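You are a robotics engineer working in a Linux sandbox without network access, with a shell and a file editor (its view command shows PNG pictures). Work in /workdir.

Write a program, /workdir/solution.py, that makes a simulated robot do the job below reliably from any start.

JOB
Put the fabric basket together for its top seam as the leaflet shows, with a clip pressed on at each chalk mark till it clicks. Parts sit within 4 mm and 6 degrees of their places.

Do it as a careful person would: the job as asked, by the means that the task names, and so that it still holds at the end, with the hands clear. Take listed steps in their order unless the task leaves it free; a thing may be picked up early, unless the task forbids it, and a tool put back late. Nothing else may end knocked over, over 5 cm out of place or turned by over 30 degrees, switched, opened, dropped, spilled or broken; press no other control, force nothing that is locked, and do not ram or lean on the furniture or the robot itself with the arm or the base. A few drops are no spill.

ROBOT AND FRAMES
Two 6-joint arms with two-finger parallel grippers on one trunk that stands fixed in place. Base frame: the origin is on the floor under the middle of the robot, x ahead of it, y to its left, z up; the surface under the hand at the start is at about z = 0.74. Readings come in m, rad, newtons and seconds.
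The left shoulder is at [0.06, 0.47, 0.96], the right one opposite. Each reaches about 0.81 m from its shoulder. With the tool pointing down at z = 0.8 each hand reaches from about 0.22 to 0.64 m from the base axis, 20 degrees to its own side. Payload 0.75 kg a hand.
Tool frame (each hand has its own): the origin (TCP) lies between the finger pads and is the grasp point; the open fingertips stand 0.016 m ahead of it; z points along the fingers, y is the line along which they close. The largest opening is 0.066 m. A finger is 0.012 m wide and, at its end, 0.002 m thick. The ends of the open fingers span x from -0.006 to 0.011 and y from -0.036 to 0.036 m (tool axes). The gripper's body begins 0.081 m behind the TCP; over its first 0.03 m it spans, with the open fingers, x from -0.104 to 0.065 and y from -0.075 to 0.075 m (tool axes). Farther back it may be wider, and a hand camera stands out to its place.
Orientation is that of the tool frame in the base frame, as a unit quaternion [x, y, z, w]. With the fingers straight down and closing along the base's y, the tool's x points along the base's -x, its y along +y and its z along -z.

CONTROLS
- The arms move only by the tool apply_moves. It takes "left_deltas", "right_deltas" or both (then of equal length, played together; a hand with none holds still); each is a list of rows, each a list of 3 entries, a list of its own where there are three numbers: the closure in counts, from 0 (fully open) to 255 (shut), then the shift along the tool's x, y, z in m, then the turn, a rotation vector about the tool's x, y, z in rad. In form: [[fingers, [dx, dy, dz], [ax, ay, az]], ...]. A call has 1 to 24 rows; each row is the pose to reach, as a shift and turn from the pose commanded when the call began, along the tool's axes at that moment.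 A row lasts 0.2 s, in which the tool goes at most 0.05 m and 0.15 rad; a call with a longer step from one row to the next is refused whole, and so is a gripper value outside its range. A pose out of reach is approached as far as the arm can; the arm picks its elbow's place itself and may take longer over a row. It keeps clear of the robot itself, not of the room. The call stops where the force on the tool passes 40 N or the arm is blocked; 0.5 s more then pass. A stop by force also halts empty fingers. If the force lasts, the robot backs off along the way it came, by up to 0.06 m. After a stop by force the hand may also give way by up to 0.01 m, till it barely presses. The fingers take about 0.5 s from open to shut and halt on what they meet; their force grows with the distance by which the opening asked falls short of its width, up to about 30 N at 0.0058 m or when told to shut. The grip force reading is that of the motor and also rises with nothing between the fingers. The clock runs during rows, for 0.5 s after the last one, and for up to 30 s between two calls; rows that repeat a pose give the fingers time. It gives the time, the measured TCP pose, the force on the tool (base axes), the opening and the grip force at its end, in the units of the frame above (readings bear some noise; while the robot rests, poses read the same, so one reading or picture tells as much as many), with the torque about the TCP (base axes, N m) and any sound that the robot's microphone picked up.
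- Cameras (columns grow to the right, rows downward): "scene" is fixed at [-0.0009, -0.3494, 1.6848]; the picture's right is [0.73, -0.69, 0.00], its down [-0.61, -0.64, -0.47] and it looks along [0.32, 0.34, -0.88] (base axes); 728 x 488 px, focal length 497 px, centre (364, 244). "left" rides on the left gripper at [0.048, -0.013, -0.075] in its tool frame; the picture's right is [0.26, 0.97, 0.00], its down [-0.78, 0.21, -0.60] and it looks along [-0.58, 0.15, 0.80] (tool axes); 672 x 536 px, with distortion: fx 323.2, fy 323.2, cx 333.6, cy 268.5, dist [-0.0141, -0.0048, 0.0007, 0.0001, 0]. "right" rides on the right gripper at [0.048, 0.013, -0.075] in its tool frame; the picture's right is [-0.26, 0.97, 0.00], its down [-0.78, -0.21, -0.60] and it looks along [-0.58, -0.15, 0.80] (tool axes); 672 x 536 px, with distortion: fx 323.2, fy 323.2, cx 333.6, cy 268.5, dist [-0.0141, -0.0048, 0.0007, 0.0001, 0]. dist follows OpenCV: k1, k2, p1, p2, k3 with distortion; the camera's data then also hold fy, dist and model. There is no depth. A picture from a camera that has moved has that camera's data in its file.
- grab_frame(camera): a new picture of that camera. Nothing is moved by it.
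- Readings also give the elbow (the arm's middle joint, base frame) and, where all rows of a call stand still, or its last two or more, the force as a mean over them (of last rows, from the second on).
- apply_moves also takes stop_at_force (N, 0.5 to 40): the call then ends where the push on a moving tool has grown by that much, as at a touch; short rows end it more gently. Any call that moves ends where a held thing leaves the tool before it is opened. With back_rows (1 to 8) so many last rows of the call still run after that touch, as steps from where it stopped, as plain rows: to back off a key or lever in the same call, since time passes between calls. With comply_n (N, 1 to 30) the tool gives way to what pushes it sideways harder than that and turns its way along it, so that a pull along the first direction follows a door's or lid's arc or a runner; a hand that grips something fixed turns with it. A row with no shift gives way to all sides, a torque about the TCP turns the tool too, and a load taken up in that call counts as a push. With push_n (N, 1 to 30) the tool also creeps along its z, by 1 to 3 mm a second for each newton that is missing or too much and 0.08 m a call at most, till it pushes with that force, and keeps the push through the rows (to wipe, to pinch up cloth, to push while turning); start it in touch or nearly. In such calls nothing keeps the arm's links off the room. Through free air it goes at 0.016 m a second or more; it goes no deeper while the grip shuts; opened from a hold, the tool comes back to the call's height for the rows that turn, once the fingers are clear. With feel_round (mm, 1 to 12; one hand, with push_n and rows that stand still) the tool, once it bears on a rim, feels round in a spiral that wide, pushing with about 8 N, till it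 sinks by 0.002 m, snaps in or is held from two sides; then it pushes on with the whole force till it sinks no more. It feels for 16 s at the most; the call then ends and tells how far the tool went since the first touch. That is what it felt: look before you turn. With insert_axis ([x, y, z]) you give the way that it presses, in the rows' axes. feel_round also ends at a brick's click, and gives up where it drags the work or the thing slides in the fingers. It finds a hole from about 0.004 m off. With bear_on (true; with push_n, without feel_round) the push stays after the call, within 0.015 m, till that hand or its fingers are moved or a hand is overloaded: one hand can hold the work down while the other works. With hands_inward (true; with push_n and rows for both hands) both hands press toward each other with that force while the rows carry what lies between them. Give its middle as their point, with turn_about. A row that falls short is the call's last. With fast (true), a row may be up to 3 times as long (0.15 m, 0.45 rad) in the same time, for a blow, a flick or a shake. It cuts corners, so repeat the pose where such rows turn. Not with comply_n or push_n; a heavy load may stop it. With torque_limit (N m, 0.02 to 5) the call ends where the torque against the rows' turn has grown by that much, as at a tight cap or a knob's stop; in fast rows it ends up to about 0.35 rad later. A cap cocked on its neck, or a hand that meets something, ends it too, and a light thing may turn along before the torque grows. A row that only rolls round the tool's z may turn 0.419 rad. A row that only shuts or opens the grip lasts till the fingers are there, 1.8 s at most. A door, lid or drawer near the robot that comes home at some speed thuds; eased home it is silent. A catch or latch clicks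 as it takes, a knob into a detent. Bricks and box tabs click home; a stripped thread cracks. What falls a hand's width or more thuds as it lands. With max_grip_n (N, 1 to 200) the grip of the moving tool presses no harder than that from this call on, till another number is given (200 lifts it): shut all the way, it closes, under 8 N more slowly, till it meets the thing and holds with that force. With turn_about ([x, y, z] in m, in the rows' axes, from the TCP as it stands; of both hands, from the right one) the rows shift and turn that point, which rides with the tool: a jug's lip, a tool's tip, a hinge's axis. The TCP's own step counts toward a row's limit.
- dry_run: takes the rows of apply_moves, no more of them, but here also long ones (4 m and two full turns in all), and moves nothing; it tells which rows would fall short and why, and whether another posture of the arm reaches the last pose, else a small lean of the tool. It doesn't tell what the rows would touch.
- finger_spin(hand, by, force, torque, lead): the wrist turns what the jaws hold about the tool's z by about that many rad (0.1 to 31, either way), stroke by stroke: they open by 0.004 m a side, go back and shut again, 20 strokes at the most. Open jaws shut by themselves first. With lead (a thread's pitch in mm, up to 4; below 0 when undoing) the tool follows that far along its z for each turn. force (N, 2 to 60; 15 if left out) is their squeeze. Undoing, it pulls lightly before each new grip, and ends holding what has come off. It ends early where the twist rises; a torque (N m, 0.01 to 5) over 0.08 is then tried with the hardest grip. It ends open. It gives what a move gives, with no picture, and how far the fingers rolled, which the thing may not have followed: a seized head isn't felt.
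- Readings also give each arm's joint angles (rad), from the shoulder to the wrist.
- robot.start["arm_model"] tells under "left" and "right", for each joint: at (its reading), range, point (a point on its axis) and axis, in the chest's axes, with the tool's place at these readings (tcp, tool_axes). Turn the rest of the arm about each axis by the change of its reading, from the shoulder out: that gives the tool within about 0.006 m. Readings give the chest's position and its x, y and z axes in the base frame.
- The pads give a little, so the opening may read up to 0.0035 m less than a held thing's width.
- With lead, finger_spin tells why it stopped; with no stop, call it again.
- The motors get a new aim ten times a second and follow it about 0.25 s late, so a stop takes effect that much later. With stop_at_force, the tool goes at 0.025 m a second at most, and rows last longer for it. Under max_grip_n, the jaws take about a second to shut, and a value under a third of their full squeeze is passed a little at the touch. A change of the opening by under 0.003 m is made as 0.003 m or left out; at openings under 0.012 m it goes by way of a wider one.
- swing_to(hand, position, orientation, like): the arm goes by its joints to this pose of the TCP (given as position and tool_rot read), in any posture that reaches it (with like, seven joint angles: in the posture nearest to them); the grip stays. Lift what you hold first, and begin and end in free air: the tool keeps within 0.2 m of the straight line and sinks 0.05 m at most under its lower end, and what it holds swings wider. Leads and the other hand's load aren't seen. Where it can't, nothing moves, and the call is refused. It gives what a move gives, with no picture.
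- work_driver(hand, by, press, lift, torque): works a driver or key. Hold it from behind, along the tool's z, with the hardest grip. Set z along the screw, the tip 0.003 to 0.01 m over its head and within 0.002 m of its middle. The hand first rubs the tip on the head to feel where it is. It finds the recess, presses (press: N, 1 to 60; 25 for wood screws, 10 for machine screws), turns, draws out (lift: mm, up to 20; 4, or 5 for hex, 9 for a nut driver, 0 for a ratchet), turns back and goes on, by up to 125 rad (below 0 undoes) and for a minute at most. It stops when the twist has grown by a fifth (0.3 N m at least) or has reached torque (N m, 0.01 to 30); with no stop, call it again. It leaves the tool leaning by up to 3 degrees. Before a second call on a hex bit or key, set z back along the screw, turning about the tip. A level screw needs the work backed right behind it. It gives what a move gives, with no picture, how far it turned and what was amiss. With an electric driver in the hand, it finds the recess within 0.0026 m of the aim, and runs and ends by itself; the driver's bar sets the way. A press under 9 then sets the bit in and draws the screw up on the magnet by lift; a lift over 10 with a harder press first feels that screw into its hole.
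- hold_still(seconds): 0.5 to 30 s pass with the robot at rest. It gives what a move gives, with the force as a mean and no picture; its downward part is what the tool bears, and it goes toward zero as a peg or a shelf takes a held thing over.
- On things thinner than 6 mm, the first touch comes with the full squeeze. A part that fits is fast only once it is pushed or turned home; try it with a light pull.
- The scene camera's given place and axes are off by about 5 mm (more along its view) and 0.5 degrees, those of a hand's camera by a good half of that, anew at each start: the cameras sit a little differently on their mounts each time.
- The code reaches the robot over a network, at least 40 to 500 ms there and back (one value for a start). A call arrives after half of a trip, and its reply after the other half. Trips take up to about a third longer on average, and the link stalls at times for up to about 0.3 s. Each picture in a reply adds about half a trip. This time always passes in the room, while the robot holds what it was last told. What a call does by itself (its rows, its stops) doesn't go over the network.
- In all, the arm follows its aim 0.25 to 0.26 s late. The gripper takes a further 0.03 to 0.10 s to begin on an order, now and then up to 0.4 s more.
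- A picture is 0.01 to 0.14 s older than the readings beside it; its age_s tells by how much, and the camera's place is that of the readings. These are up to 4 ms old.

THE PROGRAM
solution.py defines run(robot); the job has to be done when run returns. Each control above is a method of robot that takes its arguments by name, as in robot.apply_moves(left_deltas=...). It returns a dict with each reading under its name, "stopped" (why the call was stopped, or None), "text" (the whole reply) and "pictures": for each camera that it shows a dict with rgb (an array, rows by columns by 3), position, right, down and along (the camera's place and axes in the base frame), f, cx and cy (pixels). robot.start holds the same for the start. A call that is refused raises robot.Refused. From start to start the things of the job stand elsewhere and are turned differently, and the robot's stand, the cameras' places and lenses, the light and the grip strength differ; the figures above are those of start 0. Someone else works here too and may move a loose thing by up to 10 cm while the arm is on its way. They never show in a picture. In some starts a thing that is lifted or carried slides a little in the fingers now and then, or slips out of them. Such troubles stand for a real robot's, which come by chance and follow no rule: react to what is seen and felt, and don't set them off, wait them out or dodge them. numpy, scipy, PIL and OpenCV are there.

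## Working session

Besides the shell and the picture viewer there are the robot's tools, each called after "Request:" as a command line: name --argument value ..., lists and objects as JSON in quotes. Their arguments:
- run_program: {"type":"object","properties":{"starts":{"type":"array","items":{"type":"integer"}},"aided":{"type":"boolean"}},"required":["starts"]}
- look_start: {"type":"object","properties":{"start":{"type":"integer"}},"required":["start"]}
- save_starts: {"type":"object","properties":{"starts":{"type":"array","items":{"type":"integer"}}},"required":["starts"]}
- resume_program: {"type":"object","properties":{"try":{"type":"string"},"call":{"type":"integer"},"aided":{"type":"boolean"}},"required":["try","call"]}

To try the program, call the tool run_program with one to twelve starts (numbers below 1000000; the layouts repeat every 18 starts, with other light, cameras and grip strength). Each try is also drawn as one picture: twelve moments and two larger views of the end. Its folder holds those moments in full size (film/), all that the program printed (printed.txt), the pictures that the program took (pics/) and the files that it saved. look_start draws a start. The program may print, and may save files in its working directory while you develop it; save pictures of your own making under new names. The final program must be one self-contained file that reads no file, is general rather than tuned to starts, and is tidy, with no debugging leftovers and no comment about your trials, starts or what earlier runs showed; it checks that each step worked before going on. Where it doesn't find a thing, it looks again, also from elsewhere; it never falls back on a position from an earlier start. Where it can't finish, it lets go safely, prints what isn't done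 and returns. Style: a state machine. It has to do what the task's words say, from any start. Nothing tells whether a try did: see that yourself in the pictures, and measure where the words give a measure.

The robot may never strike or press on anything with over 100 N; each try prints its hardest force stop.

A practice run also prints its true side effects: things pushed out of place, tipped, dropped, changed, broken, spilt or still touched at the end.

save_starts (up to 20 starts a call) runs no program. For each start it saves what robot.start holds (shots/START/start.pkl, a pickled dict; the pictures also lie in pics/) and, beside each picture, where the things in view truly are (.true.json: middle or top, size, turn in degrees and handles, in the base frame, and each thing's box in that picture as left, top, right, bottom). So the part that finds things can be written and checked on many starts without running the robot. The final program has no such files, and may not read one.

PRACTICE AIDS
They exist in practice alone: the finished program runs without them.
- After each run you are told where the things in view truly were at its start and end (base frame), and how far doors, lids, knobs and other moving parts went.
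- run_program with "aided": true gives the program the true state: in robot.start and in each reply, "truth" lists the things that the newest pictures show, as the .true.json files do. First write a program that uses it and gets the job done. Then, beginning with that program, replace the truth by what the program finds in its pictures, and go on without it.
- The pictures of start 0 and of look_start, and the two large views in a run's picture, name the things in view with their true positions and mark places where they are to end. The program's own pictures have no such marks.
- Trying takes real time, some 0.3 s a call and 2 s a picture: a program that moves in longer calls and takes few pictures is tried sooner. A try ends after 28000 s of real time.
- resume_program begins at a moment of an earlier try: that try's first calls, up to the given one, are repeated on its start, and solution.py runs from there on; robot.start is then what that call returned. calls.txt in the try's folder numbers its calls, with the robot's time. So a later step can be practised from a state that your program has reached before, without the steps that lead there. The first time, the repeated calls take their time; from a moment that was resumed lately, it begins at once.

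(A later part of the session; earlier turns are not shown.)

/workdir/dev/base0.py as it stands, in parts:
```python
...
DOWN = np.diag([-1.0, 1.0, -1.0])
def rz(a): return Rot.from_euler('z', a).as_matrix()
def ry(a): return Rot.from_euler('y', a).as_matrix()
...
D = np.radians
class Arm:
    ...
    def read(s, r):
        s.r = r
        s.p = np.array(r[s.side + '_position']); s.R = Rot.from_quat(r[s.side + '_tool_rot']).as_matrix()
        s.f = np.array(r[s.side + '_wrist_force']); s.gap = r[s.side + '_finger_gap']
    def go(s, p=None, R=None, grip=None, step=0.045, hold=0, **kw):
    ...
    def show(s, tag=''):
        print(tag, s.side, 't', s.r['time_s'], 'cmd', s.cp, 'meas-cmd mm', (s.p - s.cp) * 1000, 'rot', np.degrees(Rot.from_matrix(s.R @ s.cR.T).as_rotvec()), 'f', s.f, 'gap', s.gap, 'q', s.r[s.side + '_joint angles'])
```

View /workdir/v/a.png

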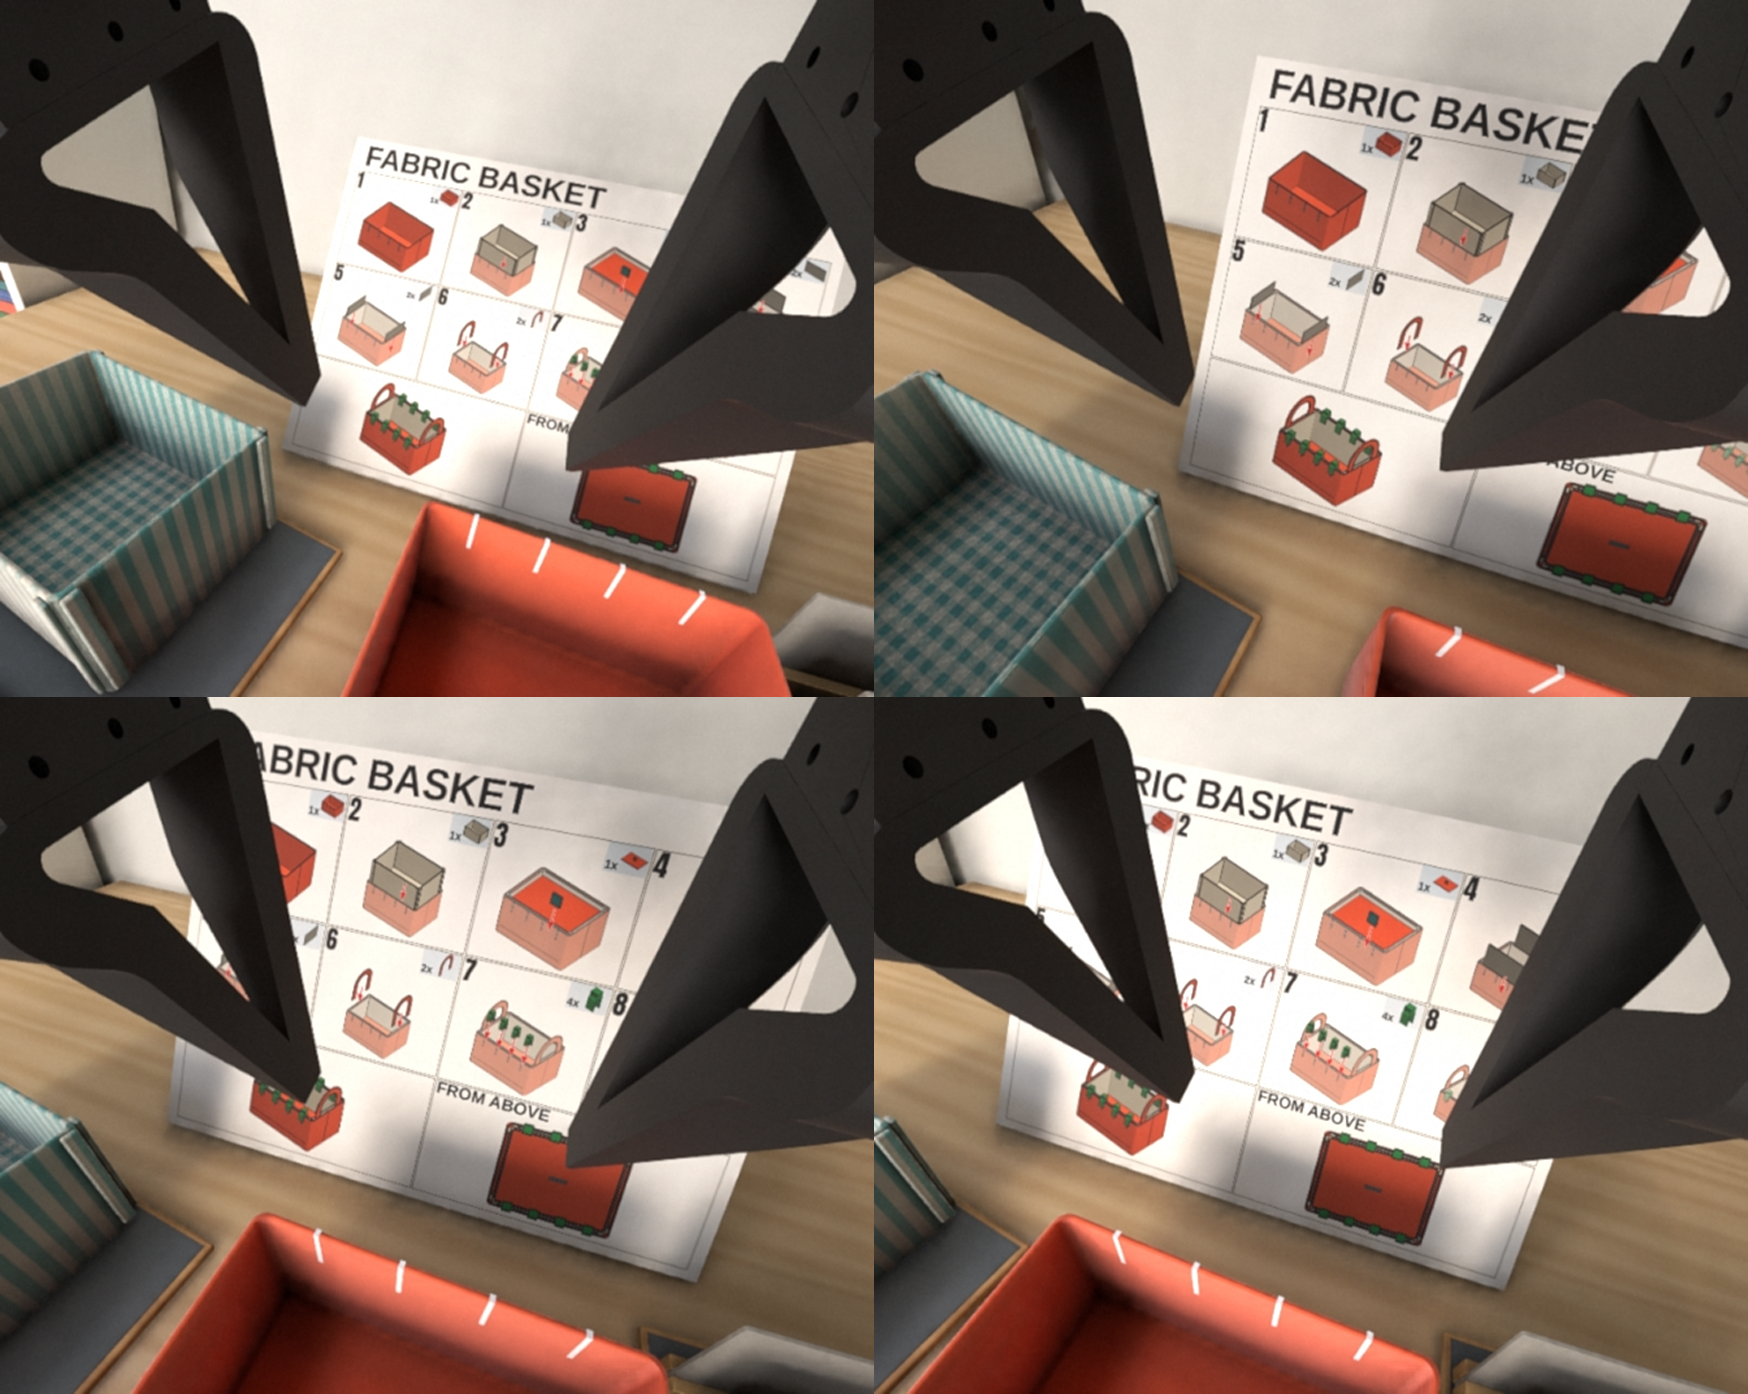

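```bash
cd /workdir; cat > dev/mont.py <<'EOF'
import cv2,sys,numpy as np
def mont(fs,out,cols=2,scale=1.0,rot=True,label=True,crop=None):
    ims=[]
    for f in fs:
        i=cv2.imread(f) if isinstance(f,str) else f
        if crop: i=i[crop[1]:crop[3],crop[0]:crop[2]]
        if rot and not (isinstance(f,str) and 'scene' in f): i=cv2.rotate(i,cv2.ROTATE_180)
        i=cv2.resize(i,None,fx=scale,fy=scale,interpolation=cv2.INTER_CUBIC if scale>1 else cv2.INTER_AREA)
        if label and isinstance(f,str): cv2.putText(i,f.split('/')[-1][:-4],(5,18),0,0.55,(0,255,255),2)
        ims.append(i)
    H=max(i.shape[0] for i in ims);W=max(i.shape[1] for i in ims)
    rows=(len(ims)+cols-1)//cols
    M=np.zeros((H*rows,W*cols,3),np.uint8)
    for k,i in enumerate(ims): M[k//cols*H:k//cols*H+i.shape[0],k%cols*W:k%cols*W+i.shape[1]]=i
    cv2.imwrite(out,M)
if __name__=='__main__':
    import argparse
    a=argparse.ArgumentParser();a.add_argument('fs',nargs='+');a.add_argument('-c',type=int,default=2);a.add_argument('-s',type=float,default=1);a.add_argument('-o',default='v/a.png');a.add_argument('-n',action='store_true');a.add_argument('--crop',default=None)
    a=a.parse_args();mont(a.fs,a.o,a.c,a.s,not a.n,crop=[int(x) for x in a.crop.split(',')] if a.crop else None)
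EOF
python3 dev/mont.py runs/003_start0/pics/0{16,18,20,22,25,27}_right.png -c 3 -s 0.95
```

```text
(no output)
```

View /workdir/v/a.png

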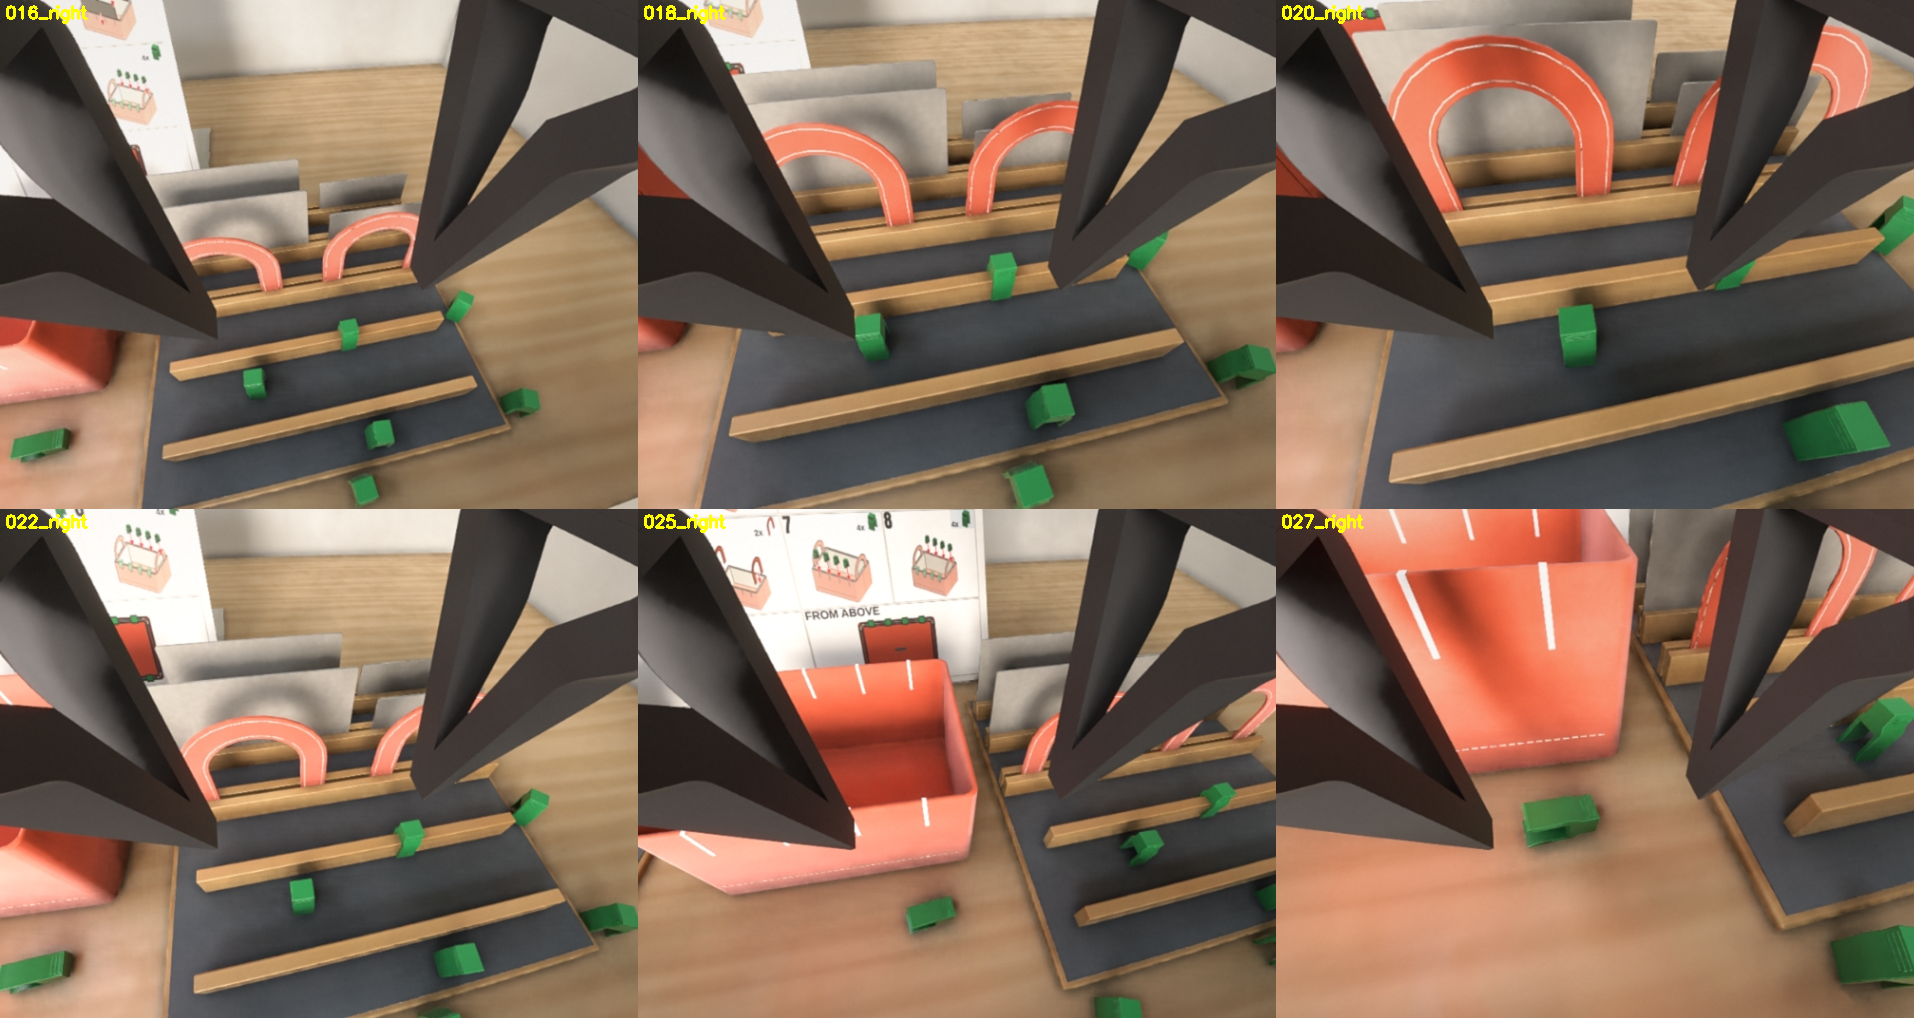

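```bash
cd /workdir; cat > dev/tri.py <<'EOF'
import json,numpy as np,cv2
np.set_printoptions(precision=4,suppress=True)
def cam(f):
    return json.load(open(f.replace('.png','.json')))
def ray(c,u,v):
    K=np.array([[c['f'],0,c['cx']],[0,c.get('fy',c['f']),c['cy']],[0,0,1]])
    x,y=cv2.undistortPoints(np.array([[[u,v]]],float),K,np.array(c.get('dist',[0,0,0,0,0]),float))[0,0]
    d=x*np.array(c['right'])+y*np.array(c['down'])+np.array(c['along'])
    return np.array(c['position']),d/np.linalg.norm(d)
def tri(rays):
    A=np.zeros((3,3));b=np.zeros(3)
    for o,d in rays:
        P=np.eye(3)-np.outer(d,d);A+=P;b+=P@o
    X=np.linalg.solve(A,b)
    return X,[round(float(np.linalg.norm(np.cross(X-o,d)))*1000,1) for o,d in rays]
def onz(r,z):
    o,d=r;return o+d*(z-o[2])/d[2]
EOF
python3 -c "
import sys;sys.path.insert(0,'dev')
from tri import *
P='runs/003_start0/pics/'
def m(f,x,y,ox=0,oy=0): return ray(cam(P+f),671-(x-ox)/1.3,535-(y-oy)/1.3)
print('TL',tri([m('002_left.png',359,136),m('004_left.png',1258,56,874)]))
print('BL',tri([m('002_left.png',283,449),m('004_left.png',1178,470,874),m('006_left.png',168,1123,0,697)]))
print('BR',tri([m('002_left.png',755,592),m('009_left.png',1503,1290,874,697),m('006_left.png',699,1282,0,697)]))
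c=cam(P+'000_scene.png')
print(onz(ray(c,488,200),0.74))
"
```

```text
TL (array([0.7444, 0.3067, 1.0052]), [3.5, 3.5])
BL (array([0.5934, 0.3145, 0.7531]), [1.7, 3.1, 1.8])
BR (array([ 0.5476, -0.0537,  0.7979]), [5.1, 7.8, 12.7])
[ 0.6223 -0.0954  0.74  ]
```

```bash
cd /workdir; cat dev/base0.py > solution.py; cat >> solution.py <<'EOF'
def run(robot):
    L, R = Arm(robot, 'left'), Arm(robot, 'right')
    BL=np.array([0.593,0.312,0.742]);ex=np.array([0.029,-0.407,0]);ey=np.array([0.151,0.01,0.262])
    def view(A,u,v,tilt,dist,yaw=0):
        P=BL+u*ex+v*ey
        Rm=rz(D(yaw))@ry(D(tilt))@DOWN
        sg=1 if A.side=='right' else -1
        cam=np.array([0.048,0.013*sg,-0.075]); al=np.array([-0.58,-0.15*sg,0.8])
        p=P-Rm@(cam+al*dist)
        A.go(p-[0.04,0,-0.03],Rm); A.go(p,Rm); A.show(); robot.grab_frame(camera=A.side); A.go(p-[0.04,0,-0.03],Rm)
    for u,v in ((0.13,0.75),(0.38,0.75),(0.13,0.45),(0.38,0.45)):
        view(L,u,v,-25,0.15)
    view(L,0.25,0.16,-8,0.17)
    L.go([0.35,0.3,1.0],DOWN)
    R.go([0.4,-0.1,1.0],DOWN)
    for u,v in ((0.87,0.75),(0.68,0.75),(0.87,0.45),(0.68,0.45)):
        view(R,u,v,-25,0.15,20)
    view(R,0.75,0.16,-8,0.17,20)
EOF
```

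```text
(no output)
```

Request:
run_program --starts '[0]'

```text
start 0: the program ran to its end; ended at 38 s after 42 calls; force stops 0; side effects: none; picture: runs/004_start0/film.png
truly, at the start (base frame, m): basket shell middle [0.435, 0.065, 0.79], turned -92.0 degrees; striped lining middle [0.47, 0.367, 0.796], turned -99.0 degrees; base pad middle [0.322, 0.39, 0.765], turned -99.0 degrees; long stiffener middle [0.523, -0.148, 0.794], turned -90.0 degrees; short stiffener middle [0.522, -0.3, 0.777], turned -90.0 degrees; basket handle middle [0.419, -0.138, 0.8], turned -90.0 degrees; long stiffener middle [0.473, -0.148, 0.794], turned -90.0 degrees; short stiffener middle [0.472, -0.3, 0.777], turned -90.0 degrees; basket handle middle [0.419, -0.282, 0.8], turned -90.0 degrees; binding clip middle [0.325, 0.012, 0.749], turned -173.0 degrees; binding clip middle [0.335, -0.157, 0.764], turned 87.0 degrees; binding clip middle [0.359, -0.24, 0.769], turned -90.0 degrees; binding clip middle [0.367, -0.354, 0.764], turned 47.0 degrees; binding clip middle [0.245, -0.09, 0.756], turned -21.0 degrees; binding clip middle [0.25, -0.223, 0.756], turned 94.0 degrees; binding clip middle [0.279, -0.244, 0.764], turned -5.0 degrees
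truly, at the end (base frame, m): basket shell middle [0.435, 0.065, 0.79], turned -92.0 degrees; striped lining middle [0.47, 0.367, 0.796], turned -99.0 degrees; base pad middle [0.322, 0.39, 0.765], turned -99.0 degrees; long stiffener middle [0.523, -0.148, 0.794], turned -90.0 degrees; short stiffener middle [0.522, -0.3, 0.777], turned -90.0 degrees; basket handle middle [0.419, -0.138, 0.8], turned -90.0 degrees; long stiffener middle [0.473, -0.148, 0.794], turned -90.0 degrees; short stiffener middle [0.472, -0.3, 0.777], turned -90.0 degrees; basket handle middle [0.419, -0.282, 0.8], turned -90.0 degrees; binding clip middle [0.325, 0.012, 0.749], turned -173.0 degrees; binding clip middle [0.335, -0.157, 0.764], turned 87.0 degrees; binding clip middle [0.359, -0.24, 0.769], turned -90.0 degrees; binding clip middle [0.245, -0.09, 0.756], turned -21.0 degrees; binding clip middle [0.25, -0.223, 0.756], turned 94.0 degrees; binding clip middle [0.279, -0.244, 0.764], turned -5.0 degrees; basket parts board middle [0.407, -0.21, 0.756], turned -90.0 degrees
 left t 3.4 cmd [0.6557 0.2571 0.9628] meas-cmd mm [-2.5562 -0.09   -3.6017] rot [-0.6339  0.5143  0.2117] f [-12.    5.   -2.8] gap 0.066 q [0.393, 0.777, 0.0, 0.766, -0.162, 1.203, 0.426]
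 left t 6.5 cmd [0.6629 0.1553 0.9628] meas-cmd mm [-41.3062   8.66    28.5983] rot [-0.8081  0.5143 -0.0618] f [-2.8  2.5  0.5] gap 0.066 q [0.564, 0.99, 0.0, 0.248, -0.211, 1.531, 0.534]
 left t 10.1 cmd [0.6104 0.2541 0.8842] meas-cmd mm [-44.6562  10.81    26.4983] rot [-0.4971  0.8745  0.1245] f [-7.4  2.7  0.2] gap 0.066 q [0.447, 0.475, 0.0, 1.461, -0.232, 0.834, 0.572]
 left t 13.4 cmd [0.6176 0.1523 0.8842] meas-cmd mm [-44.7062  12.26    27.6983] rot [-0.2733  0.7625  0.1741] f [-9.   6.6  0.5] gap 0.066 q [0.616, 0.677, 0.0, 1.101, -0.278, 1.026, 0.724]
 left t 16.9 cmd [0.5658 0.1993 0.8373] meas-cmd mm [-44.2129   9.95    29.8158] rot [-0.4491  0.3185 -0.1462] f [-7.8  5.6 -1.6] gap 0.066 q [0.538, 0.628, 0.0, 1.293, -0.07, 1.103, 0.562]
 right t 23.5 cmd [ 0.6771 -0.0443  0.9628] meas-cmd mm [-147.8455  -42.9436    1.1983] rot [ -2.3592  13.978  -11.8658] f [-0.6 -1.2  1.3] gap 0.066 q [0.714, 1.033, 0.0, 0.204, -0.089, 1.733, 0.555]
 right t 26.4 cmd [0.6716 0.0331 0.9628] meas-cmd mm [-142.2355 -118.8736   -1.3017] rot [ -2.4699  13.9588 -11.8906] f [-0.2 -1.7  2. ] gap 0.066 q [0.716, 1.042, 0.0, 0.199, -0.089, 1.733, 0.557]
 right t 30.0 cmd [ 0.6318 -0.0473  0.8842] meas-cmd mm [-177.6455 -110.2436   12.6983] rot [ -3.1885  14.6553 -11.8912] f [-6.2 -5.5 -1.2] gap 0.066 q [0.703, 0.48, 0.0, 1.449, -0.098, 1.063, 0.606]
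 right t 33.2 cmd [0.6263 0.0301 0.8842] meas-cmd mm [-161.5355 -111.1736    8.0983] rot [ -3.2751  14.6419 -12.0278] f [-6.9 -7.1 -0.2] gap 0.066 q [0.801, 0.702, 0.0, 1.077, -0.108, 1.223, 0.693]
 right t 36.5 cmd [0.5796 0.0001 0.8373] meas-cmd mm [-176.8715 -101.5548   23.2158] rot [ -2.9196  14.5979 -11.7284] f [-5.7 -7.   0.3] gap 0.066 q [0.789, 0.686, 0.0, 1.211, 0.084, 1.335, 0.621]
```

```bash
cd /workdir; ls runs/004_start0/pics/*.png; python3 dev/mont.py $(ls runs/004_start0/pics/*_left.png | sed -n '2,3p;5,6p') -c 2 -s 1.45 --crop 60,40,620,480
```

```text
runs/004_start0/pics/000_left.png
runs/004_start0/pics/000_right.png
runs/004_start0/pics/000_scene.png
runs/004_start0/pics/003_left.png
runs/004_start0/pics/008_left.png
runs/004_start0/pics/012_left.png
runs/004_start0/pics/017_left.png
runs/004_start0/pics/022_left.png
runs/004_start0/pics/029_right.png
runs/004_start0/pics/033_right.png
runs/004_start0/pics/038_right.png
runs/004_start0/pics/043_right.png
runs/004_start0/pics/047_right.png
```

View /workdir/v/a.png

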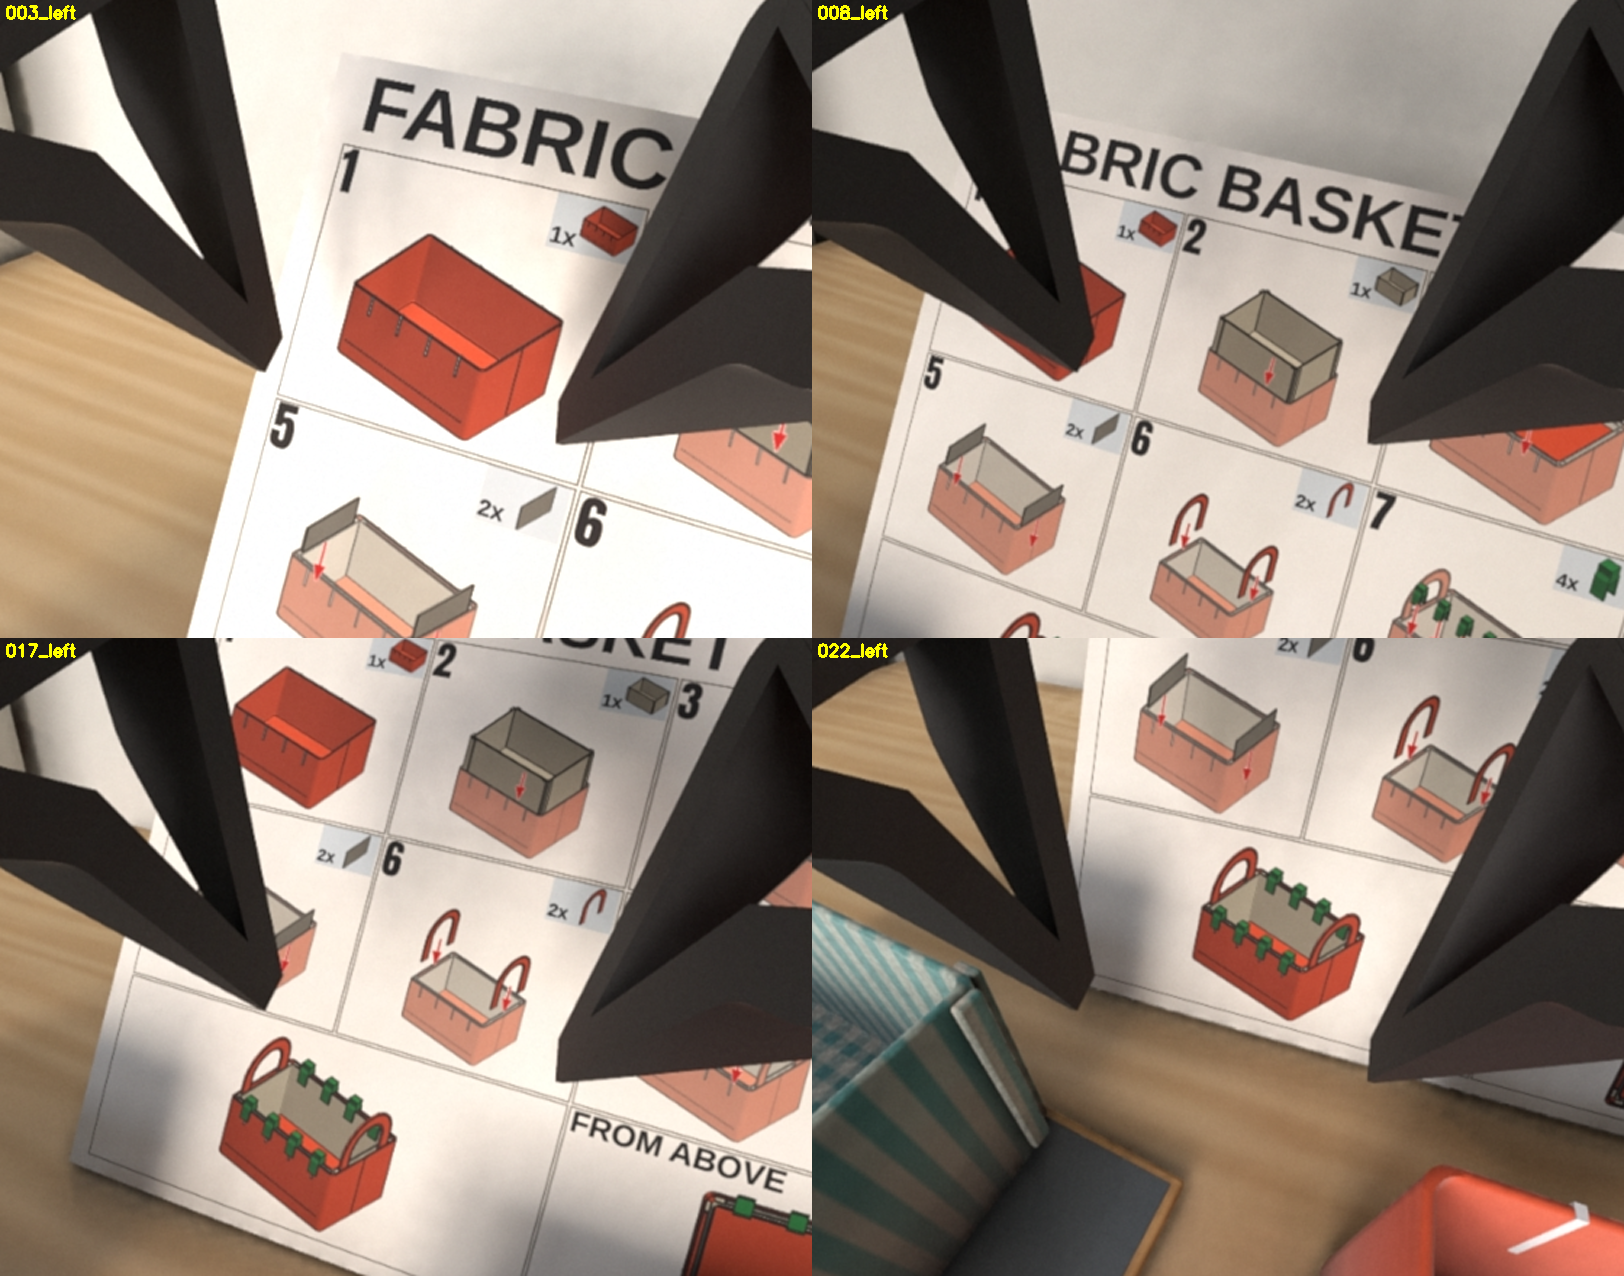

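```bash
cd /workdir; python3 - <<'EOF'
import cv2,numpy as np
P='runs/004_start0/pics/'
import sys; sys.path.insert(0,'dev')
from mont import mont
mont([P+'029_right.png',P+'043_right.png'],'v/a.png',2,2.0,crop=(180,100,600,460))
EOF
```

```text
(no output)
```

View /workdir/v/a.png

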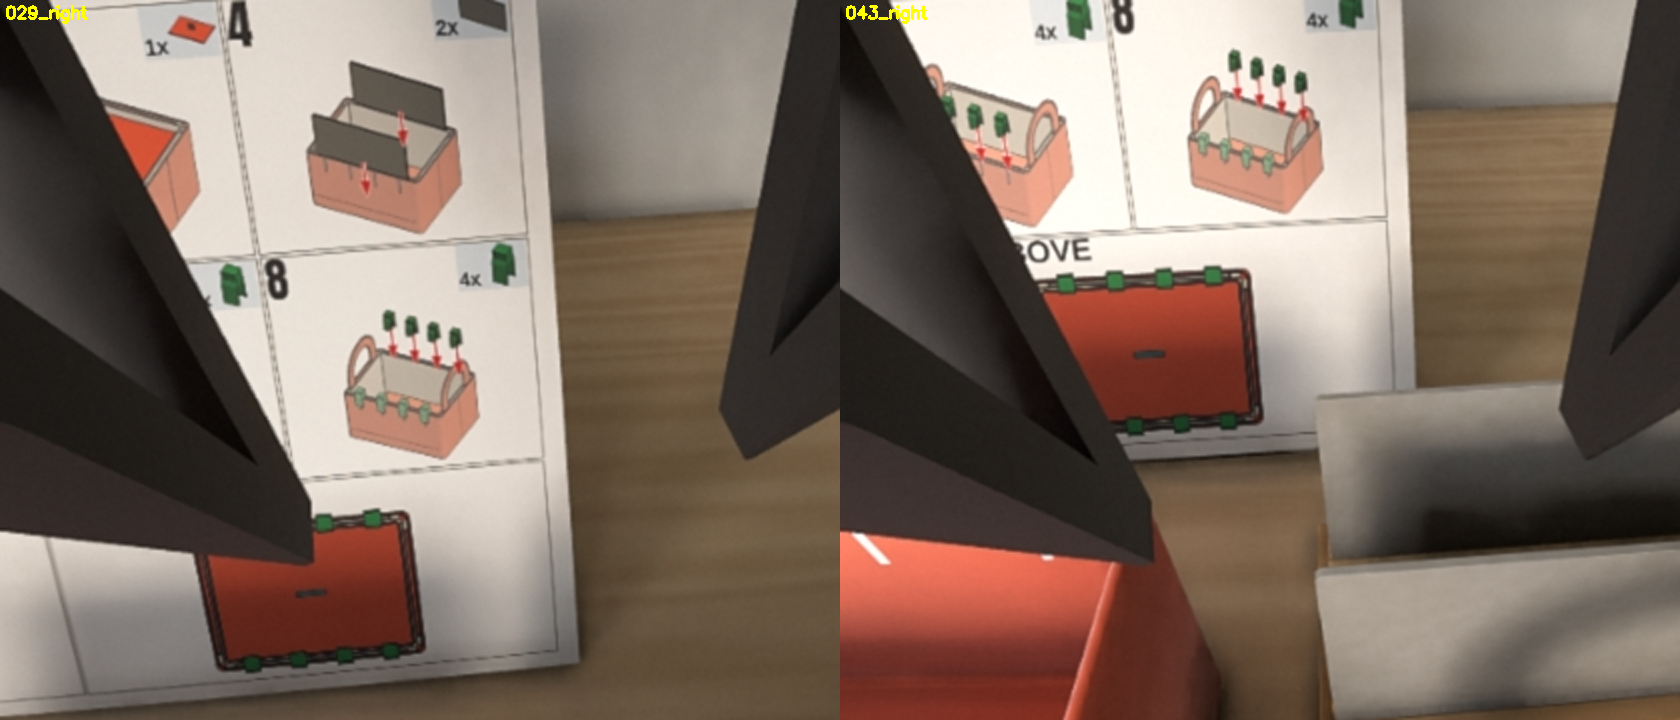

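```bash
cd /workdir; cat >> dev/base0.py <<'EOF'
def ik(side, p, R):
    sg = 1 if side == 'right' else -1
    w = np.array(p) - 0.1997 * R[:, 2] - np.array([0.06, -0.47 * sg, 0.96])
    q1 = np.arctan2(w[1], w[0]); r = np.hypot(w[0], w[1]); d = np.hypot(r, w[2])
    L1, L2, off = np.hypot(0.0596, 0.3), 0.3, np.arctan2(0.0596, 0.3)
    if d > L1 + L2: return None, d
    bend = np.arccos((d * d - L1 * L1 - L2 * L2) / (2 * L1 * L2))
    q2 = np.arctan2(r, w[2]) - np.arctan2(L2 * np.sin(bend), L1 + L2 * np.cos(bend)) - off
    q4 = bend + off
    M = (rz(q1) @ ry(q2 + q4 - np.pi / 2)).T @ R @ np.array([[0, 0, -1], [0, 1, 0], [1, 0, 0.]])
    q5, q6, q7 = Rot.from_matrix(M).as_euler('XYX')
    return np.array([q1 * sg, q2, 0, q4, q5 * sg, q6, q7 * sg]), d
CAM = {'right': (np.array([0.048, 0.013, -0.075]), np.array([-0.58, -0.15, 0.8])), 'left': (np.array([0.048, -0.013, -0.075]), np.array([-0.58, 0.15, 0.8]))}
def view(A, P, dist, yaw=0, tilt=0, via=True):
    Rm = rz(D(yaw)) @ ry(D(tilt)) @ DOWN
    c, al = CAM[A.side]
    al = al + np.array([0.2, 0, 0.15]); al /= np.linalg.norm(al)
    p = np.array(P) - Rm @ (c + al * dist)
    q, d = ik(A.side, p, Rm)
    if d > 0.59 or abs(q[6]) > 3: print('unreachable', p, d, q); return
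    A.go(p, Rm); A.show(); return A.robot.grab_frame(camera=A.side)
EOF
python3 - <<'EOF'
exec(open('/workdir/dev/base0.py').read())
print(ik('right',[0.3681, -0.2715, 1.0442],Rot.from_quat([-0.002, 1.0, -0.004, -0.006]).as_matrix()))
print(ik('left',[0.4192, 0.1485, 0.993],Rot.from_quat([-0.003, 0.978, 0.003, 0.206]).as_matrix()),[0.859, 0.253, 0.0, 1.52, -0.351, 1.121, 0.977])
import sys; sys.path.insert(0,'/workdir/dev')
from tri import *
# table edges in some starts
for s,pts in ((0,[(728,368),(655,440),(130,92),(470,425)]),(1,[(1121-728,48),(1345-728,160)]),(7,[(1050-728,38),(1243-728,133)]),(4,[(502,1184-976),(255,1163-976)]),(14,[(360,543-488),(552,648-488)]),(10,[(345,1066-976),(535,1152-976)]),(13,[(1203-728,115),(1000-728,100)]),(12,[(625-0,100)])):
    c=cam(f'/workdir/shots/{s}/pics/000_scene.png')
    print(s,[onz(ray(c,*p),0.74) for p in pts])
EOF
cat dev/base0.py > solution.py; cat >> solution.py <<'EOF'
def run(robot):
    L, R = Arm(robot, 'left'), Arm(robot, 'right')
    L.go([0.35,0.2,1.05],DOWN)
    for yaw,tilt,d in ((0,0,0.25),(0,25,0.25),(-90,20,0.25),(90,20,0.25)):
        view(L,[0.47,0.367,0.844],d,yaw,tilt)
    view(L,[0.47+0.05,0.367+0.08,0.844],0.13,0,15)
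    view(L,[0.47-0.07,0.367+0.09,0.844],0.13,0,5)
    view(L,[0.322,0.39,0.76],0.25,-90,10)
    view(L,[0.322,0.39,0.76],0.15,-90,0)
    L.go([0.35,0.2,1.05],DOWN)
    for yaw,tilt,d in ((0,0,0.25),(-45,0,0.25),(-90,0,0.25),(-90,0,0.15)):
        view(L,[0.435,0.065,0.84],d,yaw,tilt)
    L.go([0.35,0.3,1.05],DOWN)
    for yaw,tilt,d in ((90,-25,0.125),(60,-30,0.125)):
        view(R,[0.359,-0.24,0.77],d,yaw,tilt)
    R.go(R.cp+[0,0,0.1])
    view(R,[0.25,-0.223,0.756],0.125,4,-20)
    R.go(R.cp+[0,0,0.1])
    view(R,[0.245,-0.09,0.756],0.125,-21,-20)
    view(R,[0.245,-0.09,0.756],0.125,-21,20)
    R.go(R.cp+[0,0,0.15])
    view(R,[0.45,-0.2,0.8],0.25,90,0)
    view(R,[0.40,-0.55,0.74],0.35,0,0)
    view(R,[0.40,-0.55,0.74],0.35,-90,0)
    robot.grab_frame(camera='scene')
EOF
```

```text
(array([ 0.5725,  0.0338,  0.    ,  1.5834, -0.0003,  1.5388,  0.5685]), np.float64(0.46586939936930066))
(array([ 0.8589,  0.2522,  0.    ,  1.5197, -0.3516,  1.12  ,  0.9795]), np.float64(0.47797847466075066)) [0.859, 0.253, 0.0, 1.52, -0.351, 1.121, 0.977]
0 [array([ 0.6625, -0.6535,  0.74  ]), array([ 0.4483, -0.6277,  0.74  ]), array([0.2069, 0.7472, 0.74  ]), array([ 0.2278, -0.3853,  0.74  ])]
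1 [array([ 0.9966, -0.6419,  0.74  ]), array([ 0.2155, -0.6805,  0.74  ])]
7 [array([ 1.0095, -0.6224,  0.74  ]), array([ 0.2402, -0.6608,  0.74  ])]
4 [array([ 0.2929, -0.627 ,  0.74  ]), array([ 1.055 , -0.5924,  0.74  ])]
14 [array([ 1.0675, -0.72  ,  0.74  ]), array([ 0.2571, -0.7111,  0.74  ])]
10 [array([ 1.0315, -0.6433,  0.74  ]), array([ 0.2409, -0.6539,  0.74  ])]
13 [array([ 0.2486, -0.6705,  0.74  ]), array([ 0.9119, -0.6317,  0.74  ])]
12 [array([ 0.2224, -0.6943,  0.74  ])]
```

Request:
run_program --starts '[0]'

```text
start 0: the program ran to its end; ended at 59 s after 47 calls; force stops 0; side effects: none; picture: runs/005_start0/film.png
truly, at the start (base frame, m): basket shell middle [0.435, 0.065, 0.79], turned -92.0 degrees; striped lining middle [0.47, 0.367, 0.796], turned -99.0 degrees; base pad middle [0.322, 0.39, 0.765], turned -99.0 degrees; long stiffener middle [0.523, -0.148, 0.794], turned -90.0 degrees; short stiffener middle [0.522, -0.3, 0.777], turned -90.0 degrees; basket handle middle [0.419, -0.138, 0.8], turned -90.0 degrees; long stiffener middle [0.473, -0.148, 0.794], turned -90.0 degrees; short stiffener middle [0.472, -0.3, 0.777], turned -90.0 degrees; basket handle middle [0.419, -0.282, 0.8], turned -90.0 degrees; binding clip middle [0.325, 0.012, 0.749], turned -173.0 degrees; binding clip middle [0.335, -0.157, 0.764], turned 87.0 degrees; binding clip middle [0.359, -0.24, 0.769], turned -90.0 degrees; binding clip middle [0.367, -0.354, 0.764], turned 47.0 degrees; binding clip middle [0.245, -0.09, 0.756], turned -21.0 degrees; binding clip middle [0.25, -0.223, 0.756], turned 94.0 degrees; binding clip middle [0.279, -0.244, 0.764], turned -5.0 degrees
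truly, at the end (base frame, m): basket shell middle [0.435, 0.065, 0.79], turned -92.0 degrees; striped lining middle [0.47, 0.367, 0.796], turned -99.0 degrees; base pad middle [0.322, 0.39, 0.765], turned -99.0 degrees; long stiffener middle [0.523, -0.148, 0.794], turned -90.0 degrees; short stiffener middle [0.522, -0.3, 0.777], turned -90.0 degrees; basket handle middle [0.419, -0.138, 0.8], turned -90.0 degrees; long stiffener middle [0.473, -0.148, 0.794], turned -90.0 degrees; short stiffener middle [0.472, -0.3, 0.777], turned -90.0 degrees; basket handle middle [0.419, -0.282, 0.8], turned -90.0 degrees; binding clip middle [0.325, 0.012, 0.749], turned -173.0 degrees; binding clip middle [0.335, -0.157, 0.764], turned 87.0 degrees; binding clip middle [0.359, -0.24, 0.769], turned -90.0 degrees; binding clip middle [0.367, -0.354, 0.764], turned 47.0 degrees; binding clip middle [0.245, -0.09, 0.756], turned -21.0 degrees; binding clip middle [0.25, -0.223, 0.756], turned 94.0 degrees; binding clip middle [0.279, -0.244, 0.764], turned -5.0 degrees
.384, -0.192, 0.0, 2.292, -0.162, 1.112, -1.107]
 left t 22.0 cmd [0.3132 0.3971 0.8228] meas-cmd mm [ 1.8577 -4.7194  2.3014] rot [-0.8104 -0.4862 -0.4862] f [ 1.  -0.8  1. ] gap 0.066 q [0.288, 0.049, 0.0, 2.407, 0.016, 0.675, -1.306]
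 left t 26.5 cmd [0.3911 0.0417 0.9947] meas-cmd mm [-1.2343 -0.0372  1.1357] rot [-0.2292  0.3438 -0.2292] f [-7.8  9.9 -3.8] gap 0.066 q [0.911, 0.737, 0.0, 0.656, 0.007, 1.751, 0.908]
 left t 28.4 cmd [0.3875 0.0796 0.9947] meas-cmd mm [ 0.067  -2.5685 -8.8643] rot [0.712  0.8209 0.2273] f [  9.3 -11.3   2.7] gap 0.066 q [0.874, 0.586, 0.0, 0.956, 0.003, 1.618, 0.091]
 left t 30.3 cmd [0.4117 0.1089 0.9947] meas-cmd mm [-0.3372 -2.7657 -8.9643] rot [0.4052 0.7294 0.3242] f [ 5.2 -5.5 -0.7] gap 0.066 q [0.801, 0.557, 0.0, 1.007, 0.003, 1.593, -0.766]
 left t 31.6 cmd [0.4262 0.0721 0.9028] meas-cmd mm [-2.0423  1.7806  1.4014] rot [0.1621 0.4862 0.1621] f [-8.1  8.4 -1.3] gap 0.066 q [0.826, 0.721, 0.0, 0.991, 0.003, 1.438, -0.744]
 right t 37.9 cmd [ 0.3539 -0.255   0.807 ] meas-cmd mm [3.4314 2.1603 4.7262] rot [ 0.2422 -0.5538 -0.1228] f [1.5 0.5 1.6] gap 0.066 q [0.419, 0.286, 0.0, 2.204, 0.763, 0.593, -1.784]
 right t 39.4 cmd [ 0.3455 -0.2531  0.8055] meas-cmd mm [ 2.4069  0.6318 -1.6292] rot [-0.2321  0.4119  0.245 ] f [ 5.1  2.  -3.8] gap 0.066 q [0.501, 0.229, 0.0, 2.4, 1.335, 0.274, -1.817]
 right t 42.9 cmd [ 0.238  -0.2187  0.7941] meas-cmd mm [ 2.4104 -2.9041  2.263 ] rot [-0.0208 -0.5283  0.1844] f [-2.5 -5.3  1. ] gap 0.066 q [1.143, 0.194, 0.0, 2.421, -0.754, 0.466, 1.738]
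 right t 45.6 cmd [ 0.2359 -0.081   0.7941] meas-cmd mm [ 2.1662 -4.6766  1.363 ] rot [-0.4589 -0.6396  0.3547] f [-1.8 -6.   0.5] gap 0.066 q [1.304, 0.539, 0.0, 1.78, -0.461, 0.913, 1.965]
 right t 47.3 cmd [ 0.2614 -0.0908  0.7927] meas-cmd mm [ 2.5291 -3.3123  0.177 ] rot [-0.4897 -0.9463 -0.0045] f [-4.2 -6.2  2.8] gap 0.066 q [0.927, 0.581, 0.0, 1.703, 0.384, 0.99, 1.059]
 right t 52.2 cmd [ 0.4267 -0.2439  0.9547] meas-cmd mm [ 0.9628  1.7657 -6.2643] rot [-0.4862  0.6483 -0.3242] f [8.8 4.4 0.9] gap 0.066 q [0.555, 0.304, 0.0, 1.538, -0.002, 1.316, -1.011]
 right t 55.3 cmd [ 0.3194 -0.5122  0.9865] meas-cmd mm [ 3.312   1.7321 -1.63  ] rot [0.4584 0.1146 0.2292] f [ 6.9 -0.7  0.2] gap 0.066 q [-0.159, -0.271, 0.0, 2.112, 0.009, 1.304, -0.166]
 right t 58.5 cmd [ 0.4378 -0.4694  0.9865] meas-cmd mm [-2.1679 -0.312  -0.93  ] rot [0.5673 0.081  0.1621] f [-5.8  0.5 -3.1] gap 0.066 q [-0.005, 0.082, 0.0, 1.719, 0.012, 1.342, 1.559]
```

```bash
cd /workdir; ls runs/005_start0/pics/*.png | xargs -n1 basename | tr '\n' ' '; python3 dev/mont.py $(ls runs/005_start0/pics/*_left.png | sed -n '2p;4p;6,7p;9p;13p') -c 3 -s 0.95
```

```text
000_left.png 000_right.png 000_scene.png 003_left.png 005_left.png 008_left.png 011_left.png 013_left.png 015_left.png 018_left.png 020_left.png 024_left.png 026_left.png 028_left.png 031_left.png 035_right.png 037_right.png 041_right.png 044_right.png 046_right.png 050_right.png 053_right.png 055_right.png 056_scene.png 
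```

View /workdir/v/a.png

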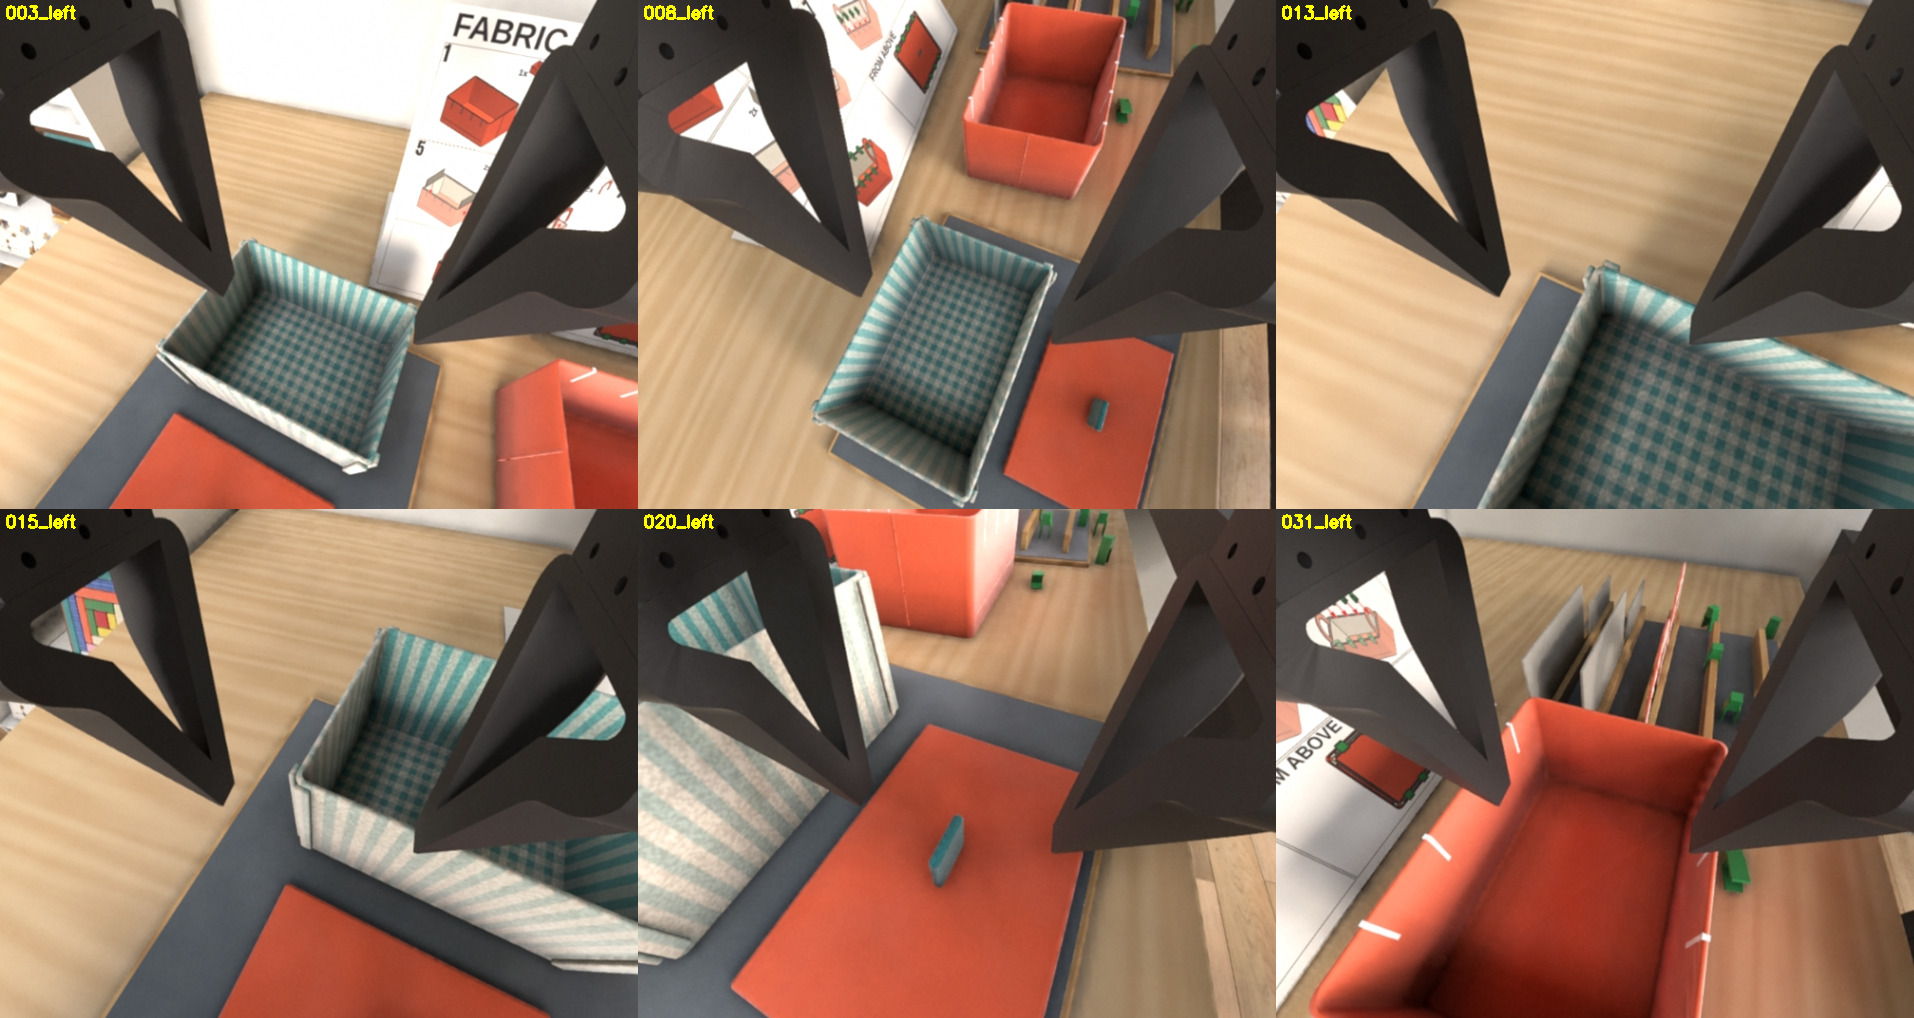

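```bash
cd /workdir; python3 dev/mont.py runs/005_start0/pics/0{35,41,44,50,53,55}_right.png -c 3 -s 0.95;  python3 dev/mont.py runs/005_start0/pics/0{35,37,41,44,46}_right.png -c 5 -s 2.5 --crop 260,100,410,260 -o v/b.png
```

```text
(no output)
```

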